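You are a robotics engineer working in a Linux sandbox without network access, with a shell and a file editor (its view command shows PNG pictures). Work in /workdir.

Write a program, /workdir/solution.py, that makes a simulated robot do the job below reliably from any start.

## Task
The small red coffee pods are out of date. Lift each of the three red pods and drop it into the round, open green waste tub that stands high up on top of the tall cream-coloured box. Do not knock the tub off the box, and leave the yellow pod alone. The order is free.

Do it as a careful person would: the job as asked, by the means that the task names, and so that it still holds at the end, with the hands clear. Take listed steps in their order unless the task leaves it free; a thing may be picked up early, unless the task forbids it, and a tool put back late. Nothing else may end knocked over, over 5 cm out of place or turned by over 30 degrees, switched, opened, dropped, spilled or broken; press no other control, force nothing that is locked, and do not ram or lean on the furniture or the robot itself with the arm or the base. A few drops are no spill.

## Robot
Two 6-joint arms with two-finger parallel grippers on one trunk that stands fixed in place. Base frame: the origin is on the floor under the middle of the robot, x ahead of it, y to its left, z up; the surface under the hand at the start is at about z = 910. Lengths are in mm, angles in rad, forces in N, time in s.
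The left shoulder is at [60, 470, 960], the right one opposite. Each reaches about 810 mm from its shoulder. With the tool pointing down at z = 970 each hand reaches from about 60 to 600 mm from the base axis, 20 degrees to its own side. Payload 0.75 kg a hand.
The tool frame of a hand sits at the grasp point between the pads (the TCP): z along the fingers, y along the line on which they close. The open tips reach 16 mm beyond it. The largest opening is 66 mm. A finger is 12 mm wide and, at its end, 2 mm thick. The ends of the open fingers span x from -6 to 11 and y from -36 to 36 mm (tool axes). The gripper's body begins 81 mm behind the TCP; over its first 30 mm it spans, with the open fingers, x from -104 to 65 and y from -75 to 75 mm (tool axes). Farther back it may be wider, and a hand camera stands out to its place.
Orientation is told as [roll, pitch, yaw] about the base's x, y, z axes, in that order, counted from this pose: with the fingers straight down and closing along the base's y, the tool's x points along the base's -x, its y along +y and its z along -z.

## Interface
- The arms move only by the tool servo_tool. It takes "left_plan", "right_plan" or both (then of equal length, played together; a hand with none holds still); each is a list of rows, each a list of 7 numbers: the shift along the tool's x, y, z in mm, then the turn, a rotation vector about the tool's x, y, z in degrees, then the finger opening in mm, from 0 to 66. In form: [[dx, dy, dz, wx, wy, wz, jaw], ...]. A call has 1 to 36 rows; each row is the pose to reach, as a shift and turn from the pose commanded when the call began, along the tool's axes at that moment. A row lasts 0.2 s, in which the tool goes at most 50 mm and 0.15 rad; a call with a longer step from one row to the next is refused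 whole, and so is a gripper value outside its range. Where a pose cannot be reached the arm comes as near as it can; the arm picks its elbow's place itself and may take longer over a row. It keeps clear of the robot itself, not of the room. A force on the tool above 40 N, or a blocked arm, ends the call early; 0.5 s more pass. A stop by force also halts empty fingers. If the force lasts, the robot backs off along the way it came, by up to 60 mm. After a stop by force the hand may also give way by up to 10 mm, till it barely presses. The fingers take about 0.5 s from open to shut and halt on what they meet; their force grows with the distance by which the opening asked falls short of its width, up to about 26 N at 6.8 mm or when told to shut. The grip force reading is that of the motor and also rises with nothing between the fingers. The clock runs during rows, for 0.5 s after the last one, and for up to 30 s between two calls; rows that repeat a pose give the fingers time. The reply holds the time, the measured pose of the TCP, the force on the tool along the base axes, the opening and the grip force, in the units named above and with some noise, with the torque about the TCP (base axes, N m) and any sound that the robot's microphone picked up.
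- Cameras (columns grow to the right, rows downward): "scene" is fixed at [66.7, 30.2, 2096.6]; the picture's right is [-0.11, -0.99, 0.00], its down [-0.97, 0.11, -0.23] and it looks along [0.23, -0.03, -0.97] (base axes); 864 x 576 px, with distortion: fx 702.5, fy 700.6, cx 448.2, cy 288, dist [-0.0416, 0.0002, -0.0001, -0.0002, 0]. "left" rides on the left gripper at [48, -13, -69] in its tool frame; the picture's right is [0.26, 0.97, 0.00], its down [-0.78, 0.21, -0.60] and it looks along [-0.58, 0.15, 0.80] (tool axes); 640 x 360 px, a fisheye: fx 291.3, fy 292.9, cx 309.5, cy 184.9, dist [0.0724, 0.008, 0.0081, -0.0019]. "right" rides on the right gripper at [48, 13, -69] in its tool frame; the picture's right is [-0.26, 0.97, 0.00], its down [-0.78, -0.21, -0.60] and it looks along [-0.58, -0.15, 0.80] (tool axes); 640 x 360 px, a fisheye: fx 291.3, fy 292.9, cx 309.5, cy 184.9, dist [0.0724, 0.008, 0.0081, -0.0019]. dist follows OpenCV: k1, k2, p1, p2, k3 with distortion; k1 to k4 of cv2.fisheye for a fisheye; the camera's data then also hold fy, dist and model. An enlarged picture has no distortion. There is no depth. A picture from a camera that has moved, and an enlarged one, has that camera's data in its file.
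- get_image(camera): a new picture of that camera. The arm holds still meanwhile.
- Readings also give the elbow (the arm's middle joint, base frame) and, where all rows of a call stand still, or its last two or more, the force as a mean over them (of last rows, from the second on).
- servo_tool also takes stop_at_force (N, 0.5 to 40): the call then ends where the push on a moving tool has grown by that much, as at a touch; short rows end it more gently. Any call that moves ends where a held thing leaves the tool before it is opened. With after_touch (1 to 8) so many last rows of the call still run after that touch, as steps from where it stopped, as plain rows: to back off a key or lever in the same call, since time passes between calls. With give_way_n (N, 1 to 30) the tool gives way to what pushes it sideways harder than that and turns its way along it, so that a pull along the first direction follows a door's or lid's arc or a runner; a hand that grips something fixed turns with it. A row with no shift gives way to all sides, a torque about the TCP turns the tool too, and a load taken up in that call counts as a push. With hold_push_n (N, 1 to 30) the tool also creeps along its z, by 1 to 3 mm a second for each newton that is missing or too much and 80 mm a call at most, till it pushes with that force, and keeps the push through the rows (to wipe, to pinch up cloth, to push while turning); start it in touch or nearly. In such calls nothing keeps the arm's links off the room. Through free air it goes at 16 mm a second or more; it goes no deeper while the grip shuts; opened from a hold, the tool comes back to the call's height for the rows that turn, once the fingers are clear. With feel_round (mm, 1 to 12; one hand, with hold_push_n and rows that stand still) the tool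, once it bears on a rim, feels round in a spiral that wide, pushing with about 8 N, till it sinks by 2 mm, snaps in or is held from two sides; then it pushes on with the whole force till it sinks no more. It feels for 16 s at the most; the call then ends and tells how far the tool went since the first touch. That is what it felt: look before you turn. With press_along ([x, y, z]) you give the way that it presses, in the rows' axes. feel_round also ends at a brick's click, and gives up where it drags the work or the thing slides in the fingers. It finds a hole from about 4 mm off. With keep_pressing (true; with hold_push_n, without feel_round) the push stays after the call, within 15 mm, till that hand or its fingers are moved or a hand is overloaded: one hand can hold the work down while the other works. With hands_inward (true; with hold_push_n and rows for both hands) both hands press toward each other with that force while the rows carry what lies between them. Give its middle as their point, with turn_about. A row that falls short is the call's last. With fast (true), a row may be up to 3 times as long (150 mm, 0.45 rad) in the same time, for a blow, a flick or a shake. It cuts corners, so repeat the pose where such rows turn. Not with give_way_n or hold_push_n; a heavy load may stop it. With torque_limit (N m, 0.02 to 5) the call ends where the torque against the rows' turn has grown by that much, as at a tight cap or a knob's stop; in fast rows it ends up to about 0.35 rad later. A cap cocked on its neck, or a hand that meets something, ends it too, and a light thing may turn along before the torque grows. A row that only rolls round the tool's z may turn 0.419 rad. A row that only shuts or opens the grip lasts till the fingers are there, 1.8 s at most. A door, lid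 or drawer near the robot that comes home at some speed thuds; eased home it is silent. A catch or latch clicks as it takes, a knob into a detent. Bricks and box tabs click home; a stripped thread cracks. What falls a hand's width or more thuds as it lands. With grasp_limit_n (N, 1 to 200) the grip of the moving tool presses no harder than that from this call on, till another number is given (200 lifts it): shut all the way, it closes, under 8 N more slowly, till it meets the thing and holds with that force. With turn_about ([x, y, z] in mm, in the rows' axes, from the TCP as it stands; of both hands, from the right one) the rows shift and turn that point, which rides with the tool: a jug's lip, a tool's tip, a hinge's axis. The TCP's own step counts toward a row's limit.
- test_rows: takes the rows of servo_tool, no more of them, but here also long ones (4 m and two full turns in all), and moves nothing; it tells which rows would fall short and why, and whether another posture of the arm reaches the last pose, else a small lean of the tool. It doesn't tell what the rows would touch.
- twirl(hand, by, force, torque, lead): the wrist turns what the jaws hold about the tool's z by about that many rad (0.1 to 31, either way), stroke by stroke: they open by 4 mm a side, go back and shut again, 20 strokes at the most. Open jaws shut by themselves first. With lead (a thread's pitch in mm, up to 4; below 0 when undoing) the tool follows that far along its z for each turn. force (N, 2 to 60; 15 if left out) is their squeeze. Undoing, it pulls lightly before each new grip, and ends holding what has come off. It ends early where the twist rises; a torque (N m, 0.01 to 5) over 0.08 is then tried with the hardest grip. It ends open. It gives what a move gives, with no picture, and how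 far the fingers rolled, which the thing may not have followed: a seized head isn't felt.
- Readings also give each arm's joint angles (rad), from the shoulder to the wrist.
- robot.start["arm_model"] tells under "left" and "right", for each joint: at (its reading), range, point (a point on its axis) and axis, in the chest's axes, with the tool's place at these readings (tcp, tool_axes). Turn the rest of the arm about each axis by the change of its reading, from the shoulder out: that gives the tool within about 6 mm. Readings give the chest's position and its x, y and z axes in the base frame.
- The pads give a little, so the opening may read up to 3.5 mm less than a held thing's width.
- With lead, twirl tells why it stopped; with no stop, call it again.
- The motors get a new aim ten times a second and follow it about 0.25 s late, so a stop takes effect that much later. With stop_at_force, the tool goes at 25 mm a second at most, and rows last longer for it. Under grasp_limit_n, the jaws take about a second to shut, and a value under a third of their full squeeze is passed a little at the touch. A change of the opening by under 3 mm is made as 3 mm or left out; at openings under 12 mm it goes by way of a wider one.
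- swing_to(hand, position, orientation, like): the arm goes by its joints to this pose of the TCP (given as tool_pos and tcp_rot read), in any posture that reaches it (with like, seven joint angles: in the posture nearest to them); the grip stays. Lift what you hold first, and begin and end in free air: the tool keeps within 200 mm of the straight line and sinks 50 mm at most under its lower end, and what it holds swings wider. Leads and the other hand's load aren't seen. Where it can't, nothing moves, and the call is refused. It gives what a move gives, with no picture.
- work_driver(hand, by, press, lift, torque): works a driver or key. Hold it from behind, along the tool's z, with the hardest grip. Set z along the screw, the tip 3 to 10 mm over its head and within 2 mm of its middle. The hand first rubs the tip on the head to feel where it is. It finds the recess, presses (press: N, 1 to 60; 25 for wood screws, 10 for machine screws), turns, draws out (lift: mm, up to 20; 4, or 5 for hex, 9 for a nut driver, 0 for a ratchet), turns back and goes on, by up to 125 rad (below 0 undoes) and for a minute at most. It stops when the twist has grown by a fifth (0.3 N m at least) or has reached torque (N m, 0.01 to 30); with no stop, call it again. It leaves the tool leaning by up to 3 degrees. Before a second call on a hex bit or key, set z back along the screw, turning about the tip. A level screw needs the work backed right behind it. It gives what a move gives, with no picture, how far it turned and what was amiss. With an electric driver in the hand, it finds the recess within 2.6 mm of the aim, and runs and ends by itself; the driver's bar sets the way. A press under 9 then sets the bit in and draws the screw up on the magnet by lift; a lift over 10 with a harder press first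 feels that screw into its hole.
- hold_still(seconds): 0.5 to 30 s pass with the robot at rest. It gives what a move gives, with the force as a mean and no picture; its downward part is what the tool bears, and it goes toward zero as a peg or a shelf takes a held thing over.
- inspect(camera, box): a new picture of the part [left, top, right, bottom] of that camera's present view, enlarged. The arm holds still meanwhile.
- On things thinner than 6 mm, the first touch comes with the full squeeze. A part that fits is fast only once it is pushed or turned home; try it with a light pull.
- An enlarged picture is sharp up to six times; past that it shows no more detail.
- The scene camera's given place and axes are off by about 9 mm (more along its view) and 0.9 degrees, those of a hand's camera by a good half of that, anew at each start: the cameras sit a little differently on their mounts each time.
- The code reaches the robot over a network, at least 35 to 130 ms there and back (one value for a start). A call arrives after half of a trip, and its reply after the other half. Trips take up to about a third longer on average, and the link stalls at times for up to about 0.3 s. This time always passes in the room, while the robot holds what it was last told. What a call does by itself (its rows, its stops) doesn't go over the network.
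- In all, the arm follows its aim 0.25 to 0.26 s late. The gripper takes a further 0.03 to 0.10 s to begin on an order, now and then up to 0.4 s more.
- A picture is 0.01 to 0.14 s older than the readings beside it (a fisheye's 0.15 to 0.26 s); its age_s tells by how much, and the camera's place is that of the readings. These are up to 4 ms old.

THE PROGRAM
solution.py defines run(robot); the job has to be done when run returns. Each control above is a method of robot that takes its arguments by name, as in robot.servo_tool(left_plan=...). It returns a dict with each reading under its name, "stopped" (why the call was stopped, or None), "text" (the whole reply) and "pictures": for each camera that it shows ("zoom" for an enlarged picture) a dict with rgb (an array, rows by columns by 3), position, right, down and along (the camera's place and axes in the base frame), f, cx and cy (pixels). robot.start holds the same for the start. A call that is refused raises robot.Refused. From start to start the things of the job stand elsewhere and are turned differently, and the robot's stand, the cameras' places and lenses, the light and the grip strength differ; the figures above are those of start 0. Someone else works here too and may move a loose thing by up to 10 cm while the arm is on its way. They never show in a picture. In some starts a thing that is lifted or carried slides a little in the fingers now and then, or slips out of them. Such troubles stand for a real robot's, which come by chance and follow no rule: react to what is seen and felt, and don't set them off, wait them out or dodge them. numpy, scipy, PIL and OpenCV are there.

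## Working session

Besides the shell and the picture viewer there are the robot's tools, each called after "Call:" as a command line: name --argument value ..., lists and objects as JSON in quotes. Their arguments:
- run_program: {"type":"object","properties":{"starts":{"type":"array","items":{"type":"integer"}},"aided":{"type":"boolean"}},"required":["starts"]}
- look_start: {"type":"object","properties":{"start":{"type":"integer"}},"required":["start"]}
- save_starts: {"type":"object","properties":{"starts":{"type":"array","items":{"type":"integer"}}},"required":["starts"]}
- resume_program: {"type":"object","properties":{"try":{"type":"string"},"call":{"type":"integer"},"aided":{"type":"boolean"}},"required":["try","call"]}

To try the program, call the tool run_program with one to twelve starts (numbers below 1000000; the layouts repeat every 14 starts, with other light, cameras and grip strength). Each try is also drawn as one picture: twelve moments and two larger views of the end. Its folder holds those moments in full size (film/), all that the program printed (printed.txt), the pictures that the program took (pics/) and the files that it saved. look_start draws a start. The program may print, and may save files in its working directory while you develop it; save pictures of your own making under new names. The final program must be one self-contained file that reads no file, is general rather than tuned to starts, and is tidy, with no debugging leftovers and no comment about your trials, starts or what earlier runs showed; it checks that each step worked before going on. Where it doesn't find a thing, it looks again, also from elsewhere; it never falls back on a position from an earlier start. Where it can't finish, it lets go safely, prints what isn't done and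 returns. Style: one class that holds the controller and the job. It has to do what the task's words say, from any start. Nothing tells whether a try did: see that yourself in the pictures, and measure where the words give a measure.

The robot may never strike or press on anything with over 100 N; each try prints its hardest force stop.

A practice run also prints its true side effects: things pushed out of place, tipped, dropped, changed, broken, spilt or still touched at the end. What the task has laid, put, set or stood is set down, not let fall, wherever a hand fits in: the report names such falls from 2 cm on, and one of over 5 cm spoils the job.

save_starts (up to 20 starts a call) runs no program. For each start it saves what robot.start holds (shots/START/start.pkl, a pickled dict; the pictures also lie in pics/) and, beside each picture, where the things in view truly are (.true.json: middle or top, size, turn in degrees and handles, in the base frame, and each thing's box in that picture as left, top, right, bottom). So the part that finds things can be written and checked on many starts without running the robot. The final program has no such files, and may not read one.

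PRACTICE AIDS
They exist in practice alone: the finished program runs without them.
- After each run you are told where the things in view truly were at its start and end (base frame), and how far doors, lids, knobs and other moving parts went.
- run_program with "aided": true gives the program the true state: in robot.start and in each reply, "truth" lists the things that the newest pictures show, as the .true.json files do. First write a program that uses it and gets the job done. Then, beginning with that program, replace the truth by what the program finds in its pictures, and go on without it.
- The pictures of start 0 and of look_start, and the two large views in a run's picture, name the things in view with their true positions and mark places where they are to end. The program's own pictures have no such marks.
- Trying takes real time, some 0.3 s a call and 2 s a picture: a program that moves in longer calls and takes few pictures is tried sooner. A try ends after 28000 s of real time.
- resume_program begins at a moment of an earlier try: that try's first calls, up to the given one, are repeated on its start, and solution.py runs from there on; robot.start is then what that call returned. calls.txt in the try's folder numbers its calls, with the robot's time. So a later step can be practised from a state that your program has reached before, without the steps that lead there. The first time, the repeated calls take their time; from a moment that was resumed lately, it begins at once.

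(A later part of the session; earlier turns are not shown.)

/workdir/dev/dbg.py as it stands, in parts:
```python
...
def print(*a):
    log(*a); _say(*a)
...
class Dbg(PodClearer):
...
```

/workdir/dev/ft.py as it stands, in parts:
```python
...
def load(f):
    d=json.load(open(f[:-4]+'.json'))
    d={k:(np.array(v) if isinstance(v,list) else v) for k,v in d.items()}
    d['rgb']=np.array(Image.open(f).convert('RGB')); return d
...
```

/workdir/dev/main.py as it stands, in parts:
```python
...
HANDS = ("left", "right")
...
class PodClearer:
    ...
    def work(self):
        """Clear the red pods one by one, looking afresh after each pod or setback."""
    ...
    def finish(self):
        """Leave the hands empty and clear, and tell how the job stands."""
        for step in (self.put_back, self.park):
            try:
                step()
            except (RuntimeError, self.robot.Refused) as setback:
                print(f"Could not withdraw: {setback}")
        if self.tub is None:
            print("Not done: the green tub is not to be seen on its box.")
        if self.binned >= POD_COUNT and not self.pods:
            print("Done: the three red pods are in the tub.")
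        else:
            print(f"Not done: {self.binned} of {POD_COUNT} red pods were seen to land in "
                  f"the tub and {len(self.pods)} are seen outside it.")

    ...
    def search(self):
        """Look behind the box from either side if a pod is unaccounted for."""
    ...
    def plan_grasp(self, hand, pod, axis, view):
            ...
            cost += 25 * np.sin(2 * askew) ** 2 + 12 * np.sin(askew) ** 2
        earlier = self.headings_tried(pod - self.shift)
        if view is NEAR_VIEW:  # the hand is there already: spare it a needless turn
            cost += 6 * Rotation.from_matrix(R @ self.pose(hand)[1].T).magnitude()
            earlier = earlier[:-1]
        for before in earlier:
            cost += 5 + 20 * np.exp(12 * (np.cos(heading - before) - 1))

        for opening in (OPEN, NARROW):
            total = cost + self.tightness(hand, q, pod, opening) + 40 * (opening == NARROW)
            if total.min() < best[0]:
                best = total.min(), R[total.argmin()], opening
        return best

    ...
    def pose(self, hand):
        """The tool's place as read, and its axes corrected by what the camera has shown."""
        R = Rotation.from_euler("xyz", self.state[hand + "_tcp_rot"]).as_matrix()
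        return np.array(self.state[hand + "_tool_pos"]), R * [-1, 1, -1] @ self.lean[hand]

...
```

```bash
cd /workdir && cut -c1-230 runs/030_start326/debug.txt | grep -v "fit " | awk '/Pod 2 is/{f=1} f' | head -48; grep -E "GRIP|jaw 0" runs/030_start326/debug.txt
```

```text
Pod 2 is in the tub.
SURVEY [ 510.  -62. 1155.] [510. -62.  -3.] [(array([503.3,  40.6]), True)] shift [-4.9  2.4 -1.1] red 1780
PICK left [503.3  40.6 926.5]
   t 97.9 l to [ 483.   159.6 1022.7] err [-0.1  2.6  1.2] [ 0.7 -0.4  0.1] F [-1.8, 3.2, 3.0] w 55.8 gaps [152.8 120.3  89.1] q3 1.41
  pod [489.4  35.3 930.4] dev [-8.9 -7.8  5. ] lean [ 0.1 -0.6 -0.3] eye [ 44.4  -7.2 -74.7] 0.69
   t 101.2 l to [484.6  71.7 978. ] err [-1.4  3.3 -3.8] [ 0.9  0.2 -0.2] F [-15.1, 11.0, -1.3] w 55.8 gaps [70.4 35.3 42.2] q3 1.28
  pod [492.8  39.9 928.8] dev [ 3.4  4.6 -1.6] eye [ 44.4  -7.2 -74.7] 0.69
GRIP left [ -6.7 102.6 926.5] heading -83 tilt 40 upright opening 56.0
   t 103.5 l to [491.   53.7 944.1] err [ 1.3  0.7 -0.2] [0.5 0.  0.2] F [-16.0, 11.5, -0.1] w 55.8 gaps [45.9 35.1 13.5] q3 1.24
  pod [494.1  41.5 928.9] dev [1.3 1.6 0.1] eye [ 44.4  -7.2 -74.7] 0.69
   t 105.6 l to [493.6  45.1 932. ] err [-0.7 -1.1  0.2] [-0.2  0.1  0.1] F [-13.5, 10.6, 1.2] w 55.8 gaps [37.2 29.4  1.8] q3 1.22
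   jaw 0.0 31.0 19.1
   t 113.4 l to [ 435.9   14.5 1207.3] err [  83.8   26.6 -185.3] [ 29.9   4.8 -18.1] F [7.9, -7.3, 5.3] w 0.0 gaps [37.2 73.9 67.4] q3 1.18
Looking again: stopped in row 9 (left hand): the held thing left the tool; the commanded pose is now the measured one
   t 120.2 l to [ 300.4  469.8 1157.9] err [ 0.8  1.  -2.4] [-1.3 -0.1 -0. ] F [12.6, -1.1, 7.5] w 55.7 gaps [445.7 460.   56.5] q3 1.59
SURVEY [ 510.  -62. 1155.] [510. -62.  -3.] [(array([551.7,  25.1]), True)] shift [-10.5  -0.8   2.3] red 1788
PICK left [551.7  25.1 926.5]
   t 126.7 l to [ 452.5  113.1 1015.4] err [-0.3  1.1 10.7] [-0.6 -0.8  0.4] F [1.5, -2.0, 6.1] w 55.7 gaps [102.5 124.8  91.5] q3 1.72
  pod [549.   22.9 927.4] dev [ 7.7 -1.4 -1.4] lean [-0.5 -2.1  0.2] eye [ 44.4  -7.2 -74.7] 0.69
   t 129.8 l to [517.6  54.3 967.9] err [-2.6  0.8  5.3] [ 0.  -0.1  0.1] F [-10.7, 8.4, 1.8] w 55.7 gaps [46.1 38.8 45. ] q3 1.45
  pod [547.6  28.1 926.5] dev [-1.5  5.2 -1. ] eye [ 44.4  -7.2 -74.7] 0.69
GRIP left [ 41.7  87.1 926.5] heading -45 tilt 50 upright opening 56.0
   t 132.2 l to [535.   40.6 939. ] err [ 0.5 -0.2  0.1] [ 0.1 -0.   0.1] F [-12.3, 9.0, 2.2] w 55.7 gaps [27.4 13.6 11.9] q3 1.36
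  pod [546.8  29.2 925.9] dev [-0.8  1.1 -0.6] eye [ 44.4  -7.2 -74.7] 0.69
   t 134.0 l to [543.   33.  928.1] err [0.  0.2 0.2] [-0.1 -0.1  0. ] F [-13.3, 10.0, 1.8] w 55.7 gaps [20.7  8.3  1.1] q3 1.32
   jaw 0.0 31.7 19.8
   t 143.2 l to [ 440.2   18.9 1201.5] err [102.5  37.7 -64.9] [17.8 -5.5  6.2] F [1.7, -3.4, 3.7] w 0.0 gaps [ 35.8 180.7 102.9] q3 1.25
Looking again: stopped in row 14 (left hand): the held thing left the tool; the commanded pose is now the measured one
   t 148.8 l to [ 300.4  469.8 1157.9] err [ 2.8  2.2 -2.1] [-0.9 -0.2 -0.1] F [12.6, 0.4, 7.3] w 56.2 gaps [444.8 460.   59.3] q3 1.57
SURVEY [ 510.  -62. 1155.] [510. -62.  -3.] [(array([576.5, 184.2]), False)] shift [-4.2  3.  -0. ] red 1796
PICK left [576.5 184.2 926.5]
   t 154.7 l to [ 486.7  236.7 1042.6] err [0.2 1.7 9. ] [-0.8 -0.6  0. ] F [3.3, 0.5, 7.2] w 56.2 gaps [197.7 131.   80.3] q3 1.55
Looking again: the hand camera shows no red pod near the expected place
   t 160.2 l to [ 300.4  469.8 1157.9] err [ 2.6  0.9 -2. ] [-1.2 -0.  -0.3] F [11.8, 0.0, 7.7] w 56.2 gaps [444.  409.2  59.3] q3 1.57
SURVEY [ 510.  -60. 1155.] [510. -63.  -3.] [(array([576.5, 184.2]), False)] shift [-4.2  3.  -0. ] red 1780
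PICK left [576.5 184.2 926.5]
   t 165.5 l to [ 486.7  137.9 1042.6] err [-1.6  2.7  5.2] [-0.4  0.3  0. ] F [-15.4, 16.9, -8.2] w 56.2 gaps [ 56.7 125.8  61.2] q3 0.86
Looking again: the hand camera shows no red pod near the expected place
   t 170.6 l to [ 300.4  469.8 1157.9] err [ 3.1  2.3 -3. ] [-1.1 -0.   0.1] F [12.4, -0.7, 7.2] w 56.2 gaps [442.9 409.   58.3] q3 1.57
SURVEY [ 510.  -62. 1155.] [510. -62.  -3.] [(array([576.5, 184.2]), False)] shift [-4.2  3.  -0. ] red 1804
PICK left [576.5 184.2 926.5]
   t 177.6 l to [ 572.3  286.1 1042.6] err [-1.3  3.2  4.6] [-0.4  0.3  0.3] F [-25.3, 5.8, -7.7] w 56.2 gaps [259.1 128.9   1. ] q3 0.75
Looking again: the hand camera shows no red pod near the expected place
   t 184.4 l to [ 300.4  469.8 1157.9] err [ 2.9  2.  -2.3] [-1.  -0.2 -0.3] F [12.1, -1.6, 9.1] w 56.2 gaps [444.6 409.4  59.1] q3 1.57
SURVEY [ 510.  -62. 1155.] [510. -62.  -3.] [(array([576.7, 184.3]), False)] shift [-4.2  3.  -0. ] red 1828
PICK left [576.7 184.3 926.5]
   t 190.3 l to [ 473.7  187.4 1042.6] err [-2.   1.8  8. ] [-0.8 -0.5  0. ] F [-1.5, 2.1, 3.7] w 56.2 gaps [130.  131.  116.8] q3 1.41
Looking again: the hand camera shows no red pod near the expected place
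GRIP left [-90.7 146.1 926.5] heading -45 tilt 30 upright opening 56.0
   jaw 0.0 33.3 18.7
GRIP left [-121.8   26.3  926.5] heading -30 tilt 40 upright opening 56.0
   jaw 0.0 31.7 18.8
GRIP left [ -6.7 102.6 926.5] heading -83 tilt 40 upright opening 56.0
   jaw 0.0 31.0 19.1
GRIP left [ 41.7  87.1 926.5] heading -45 tilt 50 upright opening 56.0
   jaw 0.0 31.7 19.8
```

```bash
cd /workdir && cp dev/main.py dev/main_v8.py && cp dev/main_v7.py solution.py && ls runs | sed 's/_start.*//' | uniq -c | tail -16 && for d in runs/02[0-9]_* runs/03*; do [ -f $d/debug.txt ] && echo "$d $(grep -c GRIP $d/debug.txt) grips $(grep -c 'held thing' $d/debug.txt) slips $(grep -c CYCLE $d/debug.txt) cycles $(grep -E '^GRIP_FORCE|lead = 10' $d/solution.py | tr -s ' ' | cut -c1-24 | tr '\n' ' ')"; done
```

```text
     12 011
     12 012
     12 013
      2 014
      3 015
      1 017
      1 018
     12 019
      1 020
      1 021
      1 023
      4 024
      4 026
     12 027
     12 028
      1 030
runs/020_start305 3 grips 0 slips 0 cycles GRIP_FORCE = 20.0 
runs/024_start303 11 grips 16 slips 0 cycles GRIP_FORCE = 20.0 
runs/024_start305 10 grips 10 slips 0 cycles GRIP_FORCE = 20.0 
runs/024_start306 7 grips 0 slips 0 cycles GRIP_FORCE = 20.0 
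runs/024_start310 4 grips 2 slips 0 cycles GRIP_FORCE = 20.0 
runs/026_start213 11 grips 5 slips 11 cycles GRIP_FORCE = 20.0  lead = 10.5 * np.linalg 
runs/026_start218 19 grips 3 slips 17 cycles GRIP_FORCE = 20.0  lead = 10.5 * np.linalg 
runs/026_start303 19 grips 1 slips 19 cycles GRIP_FORCE = 20.0  lead = 10.5 * np.linalg 
runs/026_start305 20 grips 0 slips 20 cycles GRIP_FORCE = 20.0  lead = 10.5 * np.linalg 
runs/030_start326 4 grips 2 slips 0 cycles GRIP_FORCE = 20.0  lead = 10.5 * np.linalg 
```

```bash
cd /workdir && P=runs/030_start326/pics && ls $P | grep png | tr '\n' ' '
```

```text
000_left.png 000_right.png 000_scene.png 001_scene.png 004_zoom.png 005_scene.png 007_zoom.png 010_zoom.png 018_left.png 027_scene.png 030_zoom.png 031_scene.png 033_zoom.png 036_zoom.png 043_left.png 052_scene.png 055_zoom.png 056_scene.png 058_zoom.png 061_zoom.png 068_scene.png 071_zoom.png 072_scene.png 074_zoom.png 076_zoom.png 083_scene.png 085_zoom.png 088_scene.png 090_zoom.png 093_scene.png 095_zoom.png 098_scene.png 100_zoom.png 103_scene.png 105_zoom.png 108_scene.png 110_zoom.png 112_scene.png 
```

```bash
cd /workdir && python - <<'E'
import re,glob
rows=[]
for f in sorted(glob.glob('runs/026_*/debug.txt')):
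    g=None
    for l in open(f):
        if l.startswith('GRIP'):
            g=re.search(r'tilt (\d+) (\w+)',l).groups()
        if l.startswith('CYCLE'):
            t=l.split(); rows.append((f.split('/')[1][-3:],g[0],g[1][:2],float(t[1]),float(t[2]),t[3], l.strip().split('at')[-1] if 'SLIP' in l else ''))
import collections
for st in sorted({r[0] for r in rows}):
    print(st,' '.join('%s/%s/%d/%.1f>%s'%(r[1],r[2],r[3],r[4],r[5]) for r in rows if r[0]==st))
print([ (r[0],r[6]) for r in rows if r[6]])
E
python - <<'E'
import cv2,numpy as np
P='/workdir/runs/030_start326/pics/'
ims=[]
for n in ('010','036','061','076'):
    im=cv2.resize(cv2.imread(P+n+'_zoom.png'),(320,320)); cv2.putText(im,n,(4,14),0,.5,(255,0,255),1); ims.append(im)
b=np.hstack([cv2.imread(P+f) for f in ('018_left.png','043_left.png')])[:240]
cv2.imwrite('/tmp/m.png',np.vstack([np.hstack(ims),b]))
E
```

```text
213 35/up/20/32.0>32.0 25/up/10/33.5>32.5 30/up/20/32.5>SLIP 35/up/10/32.0>29.5 25/up/20/32.8>30.8 40/up/10/33.5>SLIP 35/up/20/32.2>31.5 25/up/10/32.8>SLIP 35/up/10/32.0>SLIP 25/up/20/32.0>27.5 25/up/20/32.2>SLIP
218 45/up/20/31.5>30.7 30/up/10/33.0>33.0 30/up/20/32.8>32.8 45/up/10/32.5>SLIP 30/up/20/32.5>31.7 45/ly/10/31.7>31.7 30/up/20/32.8>32.0 30/up/10/32.2>32.2 45/ly/20/31.5>29.9 30/up/10/32.8>28.3 35/up/20/31.7>SLIP 30/up/20/32.8>32.2 30/ly/20/27.8>SLIP 40/ly/10/29.4>29.4 30/up/20/32.5>32.5 40/ly/20/29.4>28.9 30/up/10/33.0>30.7
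303 40/up/10/33.1>SLIP 30/up/20/32.5>30.1 45/up/10/32.7>30.9 25/up/20/32.6>31.7 30/up/10/32.3>29.4 45/up/20/31.9>27.9 45/up/10/33.1>31.9 30/up/20/32.5>30.4 45/up/10/32.7>31.9 25/up/20/32.3>31.2 30/up/10/32.6>29.7 45/up/20/32.2>26.9 25/up/10/32.7>32.3 30/up/20/32.2>32.2 45/up/10/33.0>33.0 25/up/20/32.2>31.4 35/up/10/32.9>31.8 45/up/20/32.6>30.9 25/up/10/32.7>32.6
305 30/up/20/32.8>32.8 40/up/10/32.5>32.5 30/up/20/32.8>32.8 30/up/10/33.9>33.6 40/up/20/31.6>31.6 30/up/10/32.5>32.5 25/up/20/33.1>33.1 40/up/10/33.1>33.1 30/up/20/32.2>32.2 30/up/10/33.1>32.8 30/up/20/31.9>31.9 30/up/10/32.5>32.5 30/up/20/31.9>31.9 40/up/10/31.9>31.9 30/up/20/32.2>32.2 30/up/10/32.8>32.8 30/up/20/32.5>32.5 30/up/10/32.8>32.8 25/up/20/32.5>32.5 40/up/10/32.2>32.2
[('213', ' [ -23.   113.2 1014.9]'), ('213', ' [-15.7 105.9 964.7]'), ('213', ' [ -79.7   49.5 1174.2]'), ('213', ' [ -23.3   63.4 1222.8]'), ('213', ' [ -17.1 -120.2 1050.1]'), ('218', ' [-111.5  -14.  1051.7]'), ('218', ' [ -28.7  105.7 1085.5]'), ('218', ' [  79.1  132.9 1018. ]'), ('303', ' [  47.6   99.5 1026.5]')]
```

View /tmp/m.png

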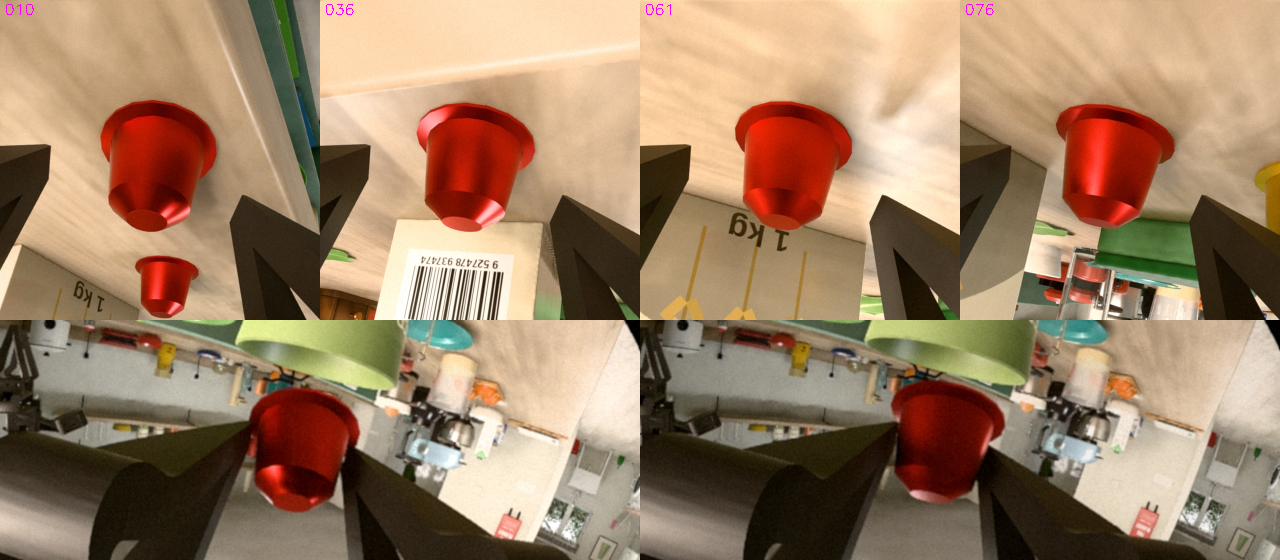

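```bash
cd /workdir && cat > dev/res326.py <<'E'

def run(robot):
    open('debug.txt', 'w').close()
    now = robot.start
    first = pickle.loads(__import__('base64').b64decode(START))
    class Shim:
        start = first
        def __getattr__(s, k): return getattr(robot, k)
    j = Dbg(Shim()); j.state = now
    j.aim = {h: j.pose(h) for h in HANDS}
    j.binned = 2; j.practised = {'left'}; j.shift = j.counter_shift = np.array([-9., -3, 2]); j.shift_doubt = 0
    j.work()
E
python - <<'E'
import pickle,base64,numpy as np
s=pickle.load(open('/workdir/shots/326/start.pkl','rb'))
def plain(x):
    if isinstance(x,dict): return {k:plain(v) for k,v in x.items() if k!='rgb'}
    if isinstance(x,np.ndarray): return x.tolist()
    return x
s=plain(s); s.pop('text',None)
open('/workdir/dev/start326.py','w').write('\nSTART = %r\n'%base64.b64encode(pickle.dumps(s)))
E
cat dev/main.py dev/dbg.py dev/start326.py dev/res326.py > solution.py; wc -c solution.py
```

```text
60832 solution.py
```

Call:
resume_program --try "028_start326" --call 57

```text
start 326: the program ran to its end; ended at 192 s after 28 calls; force stops 0; side effects: none; picture: runs/031_start326/film.png
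truly, at the start (base frame, mm): coffee pod middle [378.0, -33.0, 923.0], turned 61.0 degrees; food scraps tub middle [500.0, -60.0, 1120.0], turned 180.0 degrees; coffee pod middle [493.0, 43.0, 923.0], turned 94.0 degrees; coffee pod middle [408.0, 88.0, 923.0], turned -134.0 degrees; salad spinner crank middle [521.0, -490.0, 1061.0], turned to -0.0 degrees (shut 0.0, open 360.0); salad spinner lid middle [530.0, -489.0, 1045.0], turned to -0.0 degrees (shut 0.0, open 100.0); salad spinner basket middle [530.0, -490.0, 957.0], turned to 0.0 degrees (shut 0.0, open 360.0); salad spinner middle [530.0, -490.0, 973.0], turned -180.0 degrees; lettuce leaf middle [503.0, -257.0, 911.0], its own corners [[553.0, -222.0, 911.0], [518.0, -197.0, 911.0], [439.0, -274.0, 911.0], [509.0, -321.0, 912.0]], 100% lying open
truly, at the end (base frame, mm): coffee pod middle [500.0, -82.0, 1102.0], turned 34.0 degrees; food scraps tub middle [501.0, -61.0, 1120.0], turned -180.0 degrees; coffee pod middle [522.0, -65.0, 1102.0], turned 151.0 degrees; coffee pod middle [494.0, -43.0, 1102.0], turned -84.0 degrees; salad spinner crank middle [521.0, -490.0, 1061.0], turned to -0.0 degrees (shut 0.0, open 360.0); salad spinner lid middle [530.0, -489.0, 1045.0], turned to -0.0 degrees (shut 0.0, open 100.0); salad spinner basket middle [530.0, -490.0, 957.0], turned to 0.0 degrees (shut 0.0, open 360.0); salad spinner middle [530.0, -490.0, 973.0], turned -180.0 degrees; lettuce leaf middle [503.0, -257.0, 911.0], its own corners [[553.0, -222.0, 911.0], [518.0, -197.0, 911.0], [439.0, -274.0, 911.0], [509.0, -321.0, 912.0]], 100% lying open
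truly, parts that move: salad spinner crank turns from 0 (shut) to 360 (open) degrees: -0 at the start, -0 to -0 on the way, -0 at the end; salad spinner lid turns from 0 (shut) to 100 (open) degrees: -0 at the start, -0 to -0 on the way, -0 at the end; salad spinner basket turns from 0 (shut) to 360 (open) degrees: 0 at the start, 0 to 0 on the way, 0 at the end; fourth yellow food tub lid turns from 0 (shut) to 115 (open) degrees: -0 at the start, -0 to -0 on the way, -0 at the end
Pod 3 is in the tub.
Done: the three red pods are in the tub.
```

```bash
cd /workdir && cut -c1-200 runs/031_start326/debug.txt | grep -E "PICK|GRIP|jaw|  pod|fit|Pod|gaps" | sed -n 5,22p; (cat dev/main.py dev/dbg.py) | sed 's/for opening in (OPEN, NARROW):/for opening in (NARROW,):/' > solution.py; grep -n "for opening in" solution.py
```

```text
     fit 0.90 [ 37.7 -19.9   1.8] [-0.1 -0.9 57.3]
  pod [582.4 -10.8 930.3] dev [ 37.7 -19.9   1.8] lean [0. 0. 0.] eye [ 44.7  -7.1 -74.9] 0.57
   t 151.5 l to [565.4  30.1 970.8] err [-1.3  4.6 -1.2] [ 0.9 -0.4  0. ] F [-11.1, 8.5, 1.2] w 44.5 gaps [39.9 23.1 29.5] q3 1.05
     fit 0.90 [ 4.   7.3 -2.3] [ 1.2 -0.9 57.3]
  pod [586.4  -3.5 928. ] dev [ 4.   7.3 -2.3] eye [ 44.6  -7.4 -75. ] 0.60
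GRIP left [ 85.4  61.5 926. ] heading -68 tilt 50 upright opening 44.0
   t 153.8 l to [579.6  12.8 940.5] err [ 0.1  0.8 -1.6] [ 0.4 -0.   0.2] F [-20.2, 14.7, -1.4] w 44.5 gaps [19.5  6.3 -1.7] q3 0.90
     fit 0.88 [0.3 1.3 0.3] [ 0.8 -0.6 57.3]
  pod [586.6  -2.2 928.3] dev [0.3 1.3 0.3] eye [ 44.6  -7.4 -75. ] 0.60
   t 155.7 l to [584.6   2.8 930.5] err [ 1.6 -0.1 -0.4] [ 0.   0.2 -0. ] F [-24.9, 17.2, -2.0] w 44.5 gaps [10.3 -1.8 -9.1] q3 0.79
   t 157.1 l to [584.6   2.8 930.5] err [ 1.2 -0.6 -1.5] [-0.1 -0.1 -0.1] F [19.0, -11.3, 6.9] w 44.2 gaps [ 9.7 -1.5 -8.7] q3 0.80
   t 158.5 l to [584.6   2.8 930.5] err [ 1.1 -0.5 -1.4] [-0.1 -0.1 -0. ] F [21.9, -14.0, 5.2] w 44.2 gaps [ 9.8 -1.6 -8.3] q3 0.81
   t 159.9 l to [584.6   2.8 930.5] err [ 0.9 -0.4 -1.4] [-0.  -0.1  0.4] F [13.6, -8.7, 1.7] w 44.3 gaps [ 9.7 -1.9 -7.6] q3 0.82
   t 161.3 l to [584.6   2.8 930.5] err [-0.1 -0.2 -1.2] [ 0.1 -0.   0.3] F [16.7, -10.4, 1.5] w 44.6 gaps [ 9.7 -2.3 -7.1] q3 0.82
   jaw 0.0 32.3 19.4
   t 173.8 l to [ 437.4   12.3 1207. ] err [  2.2  -6.4 -21. ] [ 2.4  0.6 -0.1] F [13.3, -15.2, 6.7] w 32.2 gaps [ 29.7 261.5 123.5] q3 1.39
   t 175.6 l to [ 437.4   12.3 1207. ] err [-1.5 -1.3 -4.1] [ 0.4  0.2 -0.1] F [2.7, -7.2, -2.8] w 32.2 gaps [ 42.9 277.1 126.4] q3 1.39
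   t 179.4 l to [ 515.9  -52.  1193.3] err [-5.1  6.6 20.4] [-1.5 -1.   0. ] F [-17.9, 18.6, -11.9] w 32.2 gaps [ 40.9 269.4  73.3] q3 0.82
346:        for opening in (NARROW,):
```

Call:
run_program --starts '[336,337,338,339,340,341]'

```text
start 336: the program ran to its end; ended at 161 s after 70 calls; force stops 0; side effects: none; picture: runs/032_start336/film.png
truly, at the start (base frame, mm): coffee pod middle [272.0, -36.0, 923.0], turned 137.0 degrees; food scraps tub middle [400.0, -10.0, 1120.0], turned 180.0 degrees; coffee pod middle [465.0, 74.0, 923.0], turned -1.0 degrees; coffee pod middle [314.0, 134.0, 923.0], turned -102.0 degrees; salad spinner crank middle [421.0, -440.0, 1061.0], turned to -0.0 degrees (shut 0.0, open 360.0); salad spinner lid middle [430.0, -439.0, 1045.0], turned to -0.0 degrees (shut 0.0, open 100.0); salad spinner basket middle [430.0, -440.0, 957.0], turned to 0.0 degrees (shut 0.0, open 360.0); salad spinner middle [430.0, -440.0, 973.0], turned -180.0 degrees; lettuce leaf middle [403.0, -207.0, 911.0], its own corners [[453.0, -172.0, 911.0], [418.0, -147.0, 911.0], [339.0, -224.0, 911.0], [409.0, -271.0, 912.0]], 100% lying open; coffee mill crank middle [704.0, -470.0, 1146.0], turned to 0.0 degrees (shut 0.0, open 360.0); coffee pod middle [480.0, 130.0, 923.0], turned -180.0 degrees
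truly, at the end (base frame, mm): coffee pod middle [424.0, -14.0, 1103.0], turned -138.0 degrees; food scraps tub middle [401.0, -10.0, 1120.0], turned 180.0 degrees; coffee pod middle [400.0, 9.0, 1102.0], turned -40.0 degrees; coffee pod middle [394.0, -30.0, 1103.0], turned 166.0 degrees; salad spinner crank middle [421.0, -440.0, 1061.0], turned to -0.0 degrees (shut 0.0, open 360.0); salad spinner lid middle [430.0, -439.0, 1045.0], turned to -0.0 degrees (shut 0.0, open 100.0); salad spinner basket middle [430.0, -440.0, 957.0], turned to 0.0 degrees (shut 0.0, open 360.0); salad spinner middle [430.0, -440.0, 973.0], turned -180.0 degrees; lettuce leaf middle [403.0, -207.0, 911.0], its own corners [[453.0, -172.0, 911.0], [418.0, -147.0, 911.0], [339.0, -224.0, 911.0], [409.0, -271.0, 912.0]], 100% lying open; coffee mill crank middle [704.0, -470.0, 1146.0], turned to 0.0 degrees (shut 0.0, open 360.0); coffee pod middle [480.0, 130.0, 923.0], turned -180.0 degrees
truly, parts that move: salad spinner crank turns from 0 (shut) to 360 (open) degrees: -0 at the start, -0 to -0 on the way, -0 at the end; salad spinner lid turns from 0 (shut) to 100 (open) degrees: -0 at the start, -0 to -0 on the way, -0 at the end; salad spinner basket turns from 0 (shut) to 360 (open) degrees: 0 at the start, 0 to 0 on the way, 0 at the end; coffee mill crank turns from 0 (shut) to 360 (open) degrees: 0 at the start, 0 to 0 on the way, 0 at the end
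Pod 1 is in the tub.
Looking again: the hand camera and the map disagree about the pod
Looking again: the hand camera shows no red pod near the expected place
Pod 2 is in the tub.
Pod 3 is in the tub.
Done: the three red pods are in the tub.

start 337: the program ran to its end; ended at 148 s after 68 calls; force stops 0; side effects: none; picture: runs/032_start337/film.png
truly, at the start (base frame, mm): coffee pod middle [371.0, -13.0, 923.0], turned 116.0 degrees; food scraps tub middle [500.0, 40.0, 1120.0], turned 180.0 degrees; coffee pod middle [393.0, 176.0, 923.0], turned 120.0 degrees; coffee pod middle [375.0, 49.0, 923.0], turned 83.0 degrees; salad spinner crank middle [521.0, -390.0, 1061.0], turned to -0.0 degrees (shut 0.0, open 360.0); salad spinner lid middle [530.0, -389.0, 1045.0], turned to -0.0 degrees (shut 0.0, open 100.0); salad spinner basket middle [530.0, -390.0, 957.0], turned to 0.0 degrees (shut 0.0, open 360.0); salad spinner middle [530.0, -390.0, 973.0], turned -180.0 degrees; lettuce leaf middle [503.0, -157.0, 911.0], its own corners [[553.0, -122.0, 911.0], [518.0, -97.0, 911.0], [439.0, -174.0, 911.0], [509.0, -221.0, 912.0]], 100% lying open
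truly, at the end (base frame, mm): coffee pod middle [518.0, 40.0, 1102.0], turned 77.0 degrees; food scraps tub middle [500.0, 40.0, 1120.0], turned 180.0 degrees; coffee pod middle [487.0, 57.0, 1103.0], turned -68.0 degrees; coffee pod middle [486.0, 21.0, 1103.0], turned -111.0 degrees; salad spinner crank middle [521.0, -390.0, 1061.0], turned to -0.0 degrees (shut 0.0, open 360.0); salad spinner lid middle [530.0, -389.0, 1045.0], turned to -0.0 degrees (shut 0.0, open 100.0); salad spinner basket middle [530.0, -390.0, 957.0], turned to 0.0 degrees (shut 0.0, open 360.0); salad spinner middle [530.0, -390.0, 973.0], turned -180.0 degrees; lettuce leaf middle [503.0, -157.0, 911.0], its own corners [[553.0, -122.0, 911.0], [518.0, -97.0, 911.0], [439.0, -174.0, 911.0], [509.0, -221.0, 912.0]], 100% lying open
truly, parts that move: salad spinner crank turns from 0 (shut) to 360 (open) degrees: -0 at the start, -0 to -0 on the way, -0 at the end; salad spinner lid turns from 0 (shut) to 100 (open) degrees: -0 at the start, -0 to -0 on the way, -0 at the end; salad spinner basket turns from 0 (shut) to 360 (open) degrees: 0 at the start, 0 to 0 on the way, 0 at the end; fourth yellow food tub lid turns from 0 (shut) to 115 (open) degrees: -0 at the start, -0 to -0 on the way, -0 at the end
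Looking again: the hand camera shows no red pod near the expected place
Pod 1 is in the tub.
Pod 2 is in the tub.
Pod 3 is in the tub.
Done: the three red pods are in the tub.

start 338: the program ran to its end; ended at 198 s after 86 calls; force stops 0; side effects: none; picture: runs/032_start338/film.png
truly, at the start (base frame, mm): coffee pod middle [347.0, -76.0, 923.0], turned -47.0 degrees; food scraps tub middle [450.0, -60.0, 1120.0], turned 180.0 degrees; coffee pod middle [479.0, 94.0, 923.0], turned 1.0 degrees; coffee pod middle [381.0, 105.0, 923.0], turned 88.0 degrees; salad spinner crank middle [471.0, -490.0, 1061.0], turned to -0.0 degrees (shut 0.0, open 360.0); salad spinner lid middle [480.0, -489.0, 1045.0], turned to -0.0 degrees (shut 0.0, open 100.0); salad spinner basket middle [480.0, -490.0, 957.0], turned to 0.0 degrees (shut 0.0, open 360.0); salad spinner middle [480.0, -490.0, 973.0], turned -180.0 degrees; lettuce leaf middle [453.0, -257.0, 911.0], its own corners [[503.0, -222.0, 911.0], [468.0, -197.0, 911.0], [389.0, -274.0, 911.0], [459.0, -321.0, 912.0]], 100% lying open
truly, at the end (base frame, mm): coffee pod middle [428.0, -60.0, 1103.0], turned -144.0 degrees; food scraps tub middle [451.0, -61.0, 1120.0], turned 180.0 degrees; coffee pod middle [451.0, -40.0, 1102.0], turned -112.0 degrees; coffee pod middle [457.0, -82.0, 1102.0], turned 72.0 degrees; salad spinner crank middle [471.0, -490.0, 1061.0], turned to -0.0 degrees (shut 0.0, open 360.0); salad spinner lid middle [480.0, -489.0, 1045.0], turned to -0.0 degrees (shut 0.0, open 100.0); salad spinner basket middle [480.0, -490.0, 957.0], turned to 0.0 degrees (shut 0.0, open 360.0); salad spinner middle [480.0, -490.0, 973.0], turned -180.0 degrees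; lettuce leaf middle [453.0, -257.0, 911.0], its own corners [[503.0, -222.0, 911.0], [468.0, -197.0, 911.0], [389.0, -274.0, 911.0], [459.0, -321.0, 912.0]], 100% lying open
truly, parts that move: salad spinner crank turns from 0 (shut) to 360 (open) degrees: -0 at the start, -0 to -0 on the way, -0 at the end; salad spinner lid turns from 0 (shut) to 100 (open) degrees: -0 at the start, -0 to -0 on the way, -0 at the end; salad spinner basket turns from 0 (shut) to 360 (open) degrees: 0 at the start, 0 to 0 on the way, 0 at the end; fourth yellow food tub lid turns from 0 (shut) to 115 (open) degrees: -0 at the start, -0 to -0 on the way, -0 at the end
Pod 1 is in the tub.
Pod 2 is in the tub.
Looking again: the hand camera shows no red pod near the expected place
Looking again: stopped in row 10 (left hand): the held thing left the tool; the commanded pose is now the measured one
Pod 3 is in the tub.
Done: the three red pods are in the tub.

start 339: the program ran to its end; ended at 137 s after 67 calls; force stops 0; side effects: none; picture: runs/032_start339/film.png
truly, at the start (base frame, mm): coffee pod middle [315.0, 23.0, 923.0], turned 7.0 degrees; food scraps tub middle [450.0, -10.0, 1120.0], turned 180.0 degrees; coffee pod middle [407.0, 116.0, 923.0], turned -23.0 degrees; coffee pod middle [332.0, 137.0, 923.0], turned 59.0 degrees; salad spinner crank middle [471.0, -440.0, 1061.0], turned to -0.0 degrees (shut 0.0, open 360.0); salad spinner lid middle [480.0, -439.0, 1045.0], turned to -0.0 degrees (shut 0.0, open 100.0); salad spinner basket middle [480.0, -440.0, 957.0], turned to 0.0 degrees (shut 0.0, open 360.0); salad spinner middle [480.0, -440.0, 973.0], turned -180.0 degrees; lettuce leaf middle [453.0, -207.0, 911.0], its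 own corners [[503.0, -172.0, 911.0], [468.0, -147.0, 911.0], [389.0, -224.0, 911.0], [459.0, -271.0, 912.0]], 100% lying open
truly, at the end (base frame, mm): coffee pod middle [463.0, 6.0, 1102.0], turned -172.0 degrees; food scraps tub middle [451.0, -11.0, 1120.0], turned 180.0 degrees; coffee pod middle [467.0, -28.0, 1103.0], turned -6.0 degrees; coffee pod middle [434.0, -16.0, 1102.0], turned 146.0 degrees; salad spinner crank middle [471.0, -440.0, 1061.0], turned to -0.0 degrees (shut 0.0, open 360.0); salad spinner lid middle [480.0, -439.0, 1045.0], turned to -0.0 degrees (shut 0.0, open 100.0); salad spinner basket middle [480.0, -440.0, 957.0], turned to 0.0 degrees (shut 0.0, open 360.0); salad spinner middle [480.0, -440.0, 973.0], turned -180.0 degrees; lettuce leaf middle [453.0, -207.0, 911.0], its own corners [[503.0, -172.0, 911.0], [468.0, -147.0, 911.0], [389.0, -224.0, 911.0], [459.0, -271.0, 912.0]], 100% lying open
truly, parts that move: salad spinner crank turns from 0 (shut) to 360 (open) degrees: -0 at the start, -0 to -0 on the way, -0 at the end; salad spinner lid turns from 0 (shut) to 100 (open) degrees: -0 at the start, -0 to -0 on the way, -0 at the end; salad spinner basket turns from 0 (shut) to 360 (open) degrees: 0 at the start, 0 to 0 on the way, 0 at the end
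Pod 1 is in the tub.
Pod 2 is in the tub.
Pod 3 is in the tub.
Done: the three red pods are in the tub.

start 340: the program ran to its end; ended at 137 s after 59 calls; force stops 0; side effects: none; picture: runs/032_start340/film.png
truly, at the start (base frame, mm): coffee pod middle [378.0, -33.0, 923.0], turned 61.0 degrees; food scraps tub middle [500.0, -60.0, 1120.0], turned 180.0 degrees; coffee pod middle [493.0, 43.0, 923.0], turned 94.0 degrees; coffee pod middle [408.0, 88.0, 923.0], turned -134.0 degrees; salad spinner crank middle [521.0, -490.0, 1061.0], turned to -0.0 degrees (shut 0.0, open 360.0); salad spinner lid middle [530.0, -489.0, 1045.0], turned to -0.0 degrees (shut 0.0, open 100.0); salad spinner basket middle [530.0, -490.0, 957.0], turned to 0.0 degrees (shut 0.0, open 360.0); salad spinner middle [530.0, -490.0, 973.0], turned -180.0 degrees; lettuce leaf middle [503.0, -257.0, 911.0], its own corners [[553.0, -222.0, 911.0], [518.0, -197.0, 911.0], [439.0, -274.0, 911.0], [509.0, -321.0, 912.0]], 100% lying open
truly, at the end (base frame, mm): coffee pod middle [498.0, -38.0, 1103.0], turned 35.0 degrees; food scraps tub middle [500.0, -60.0, 1120.0], turned 180.0 degrees; coffee pod middle [520.0, -68.0, 1102.0], turned -166.0 degrees; coffee pod middle [486.0, -77.0, 1102.0], turned -126.0 degrees; salad spinner crank middle [521.0, -490.0, 1061.0], turned to -0.0 degrees (shut 0.0, open 360.0); salad spinner lid middle [530.0, -489.0, 1045.0], turned to -0.0 degrees (shut 0.0, open 100.0); salad spinner basket middle [530.0, -490.0, 957.0], turned to 0.0 degrees (shut 0.0, open 360.0); salad spinner middle [530.0, -490.0, 973.0], turned -180.0 degrees; lettuce leaf middle [503.0, -257.0, 911.0], its own corners [[553.0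, -222.0, 911.0], [518.0, -197.0, 911.0], [439.0, -274.0, 911.0], [509.0, -321.0, 912.0]], 100% lying open
truly, parts that move: salad spinner crank turns from 0 (shut) to 360 (open) degrees: -0 at the start, -0 to -0 on the way, -0 at the end; salad spinner lid turns from 0 (shut) to 100 (open) degrees: -0 at the start, -0 to -0 on the way, -0 at the end; salad spinner basket turns from 0 (shut) to 360 (open) degrees: 0 at the start, 0 to 0 on the way, 0 at the end
Pod 1 is in the tub.
Pod 2 is in the tub.
Pod 3 is in the tub.
Done: the three red pods are in the tub.

start 341: the program ran to its end; ended at 149 s after 67 calls; force stops 0; side effects: none; picture: runs/032_start341/film.png
truly, at the start (base frame, mm): coffee pod middle [348.0, 60.0, 923.0], turned -79.0 degrees; food scraps tub middle [450.0, -10.0, 1120.0], turned 180.0 degrees; coffee pod middle [425.0, 85.0, 923.0], turned -50.0 degrees; coffee pod middle [316.0, 118.0, 923.0], turned -84.0 degrees; salad spinner crank middle [471.0, -440.0, 1061.0], turned to -0.0 degrees (shut 0.0, open 360.0); salad spinner lid middle [480.0, -439.0, 1045.0], turned to -0.0 degrees (shut 0.0, open 100.0); salad spinner basket middle [480.0, -440.0, 957.0], turned to 0.0 degrees (shut 0.0, open 360.0); salad spinner middle [480.0, -440.0, 973.0], turned -180.0 degrees; lettuce leaf middle [453.0, -207.0, 911.0], its own corners [[503.0, -172.0, 911.0], [468.0, -147.0, 911.0], [389.0, -224.0, 911.0], [459.0, -271.0, 912.0]], 100% lying open
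truly, at the end (base frame, mm): coffee pod middle [469.0, -9.0, 1103.0], turned 124.0 degrees; food scraps tub middle [450.0, -11.0, 1120.0], turned 180.0 degrees; coffee pod middle [440.0, -30.0, 1102.0], turned 155.0 degrees; coffee pod middle [437.0, 3.0, 1102.0], turned 139.0 degrees; salad spinner crank middle [471.0, -440.0, 1061.0], turned to -0.0 degrees (shut 0.0, open 360.0); salad spinner lid middle [480.0, -439.0, 1045.0], turned to -0.0 degrees (shut 0.0, open 100.0); salad spinner basket middle [480.0, -440.0, 957.0], turned to 0.0 degrees (shut 0.0, open 360.0); salad spinner middle [480.0, -440.0, 973.0], turned -180.0 degrees; lettuce leaf middle [453.0, -207.0, 911.0], its own corners [[503.0, -172.0, 911.0], [468.0, -147.0, 911.0], [389.0, -224.0, 911.0], [459.0, -271.0, 912.0]], 100% lying open
truly, parts that move: salad spinner crank turns from 0 (shut) to 360 (open) degrees: -0 at the start, -0 to -0 on the way, -0 at the end; salad spinner lid turns from 0 (shut) to 100 (open) degrees: -0 at the start, -0 to -0 on the way, -0 at the end; salad spinner basket turns from 0 (shut) to 360 (open) degrees: 0 at the start, 0 to 0 on the way, 0 at the end
Pod 1 is in the tub.
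Looking again: the hand camera shows no red pod near the expected place
Pod 2 is in the tub.
Pod 3 is in the tub.
Done: the three red pods are in the tub.
```

```bash
cd /workdir && python - <<'E'
s=open('dev/main.py').read()
a='''                  f"the tub and {len(self.pods)} are seen outside it.")'''
assert s.count(a)==1
s=s.replace(a,'''                  f"the tub; still seen outside it: {len(self.pods)}.")''')
open('dev/main.py','w').write(s)
E
cp dev/main.py dev/main_v8.py && cp dev/main.py solution.py && python -c "import solution" && awk 'length>100' solution.py; grep -nE "open\(|pickle|debug|truth|log\(" solution.py; python -m pyflakes solution.py 2>/dev/null; diff dev/main_v7.py solution.py | grep -c '^[<>]'; rm -rf __pycache__
```

```text
629:        gx, gy = np.gradient(np.log(np.nan_to_num(view) + 30), axis=(0, 1))
660:        step = np.nan_to_num(np.log((outer + 30) / (inner + 30))) * outward[..., None, None]
747:            inner, outer = self.either_side(np.log(self.smooth(picture, width / 2) + 20),
897:            step = np.tanh(np.linalg.norm(np.log((inner + 20) / (outer + 20)), axis=-1) / 0.35)
87
```

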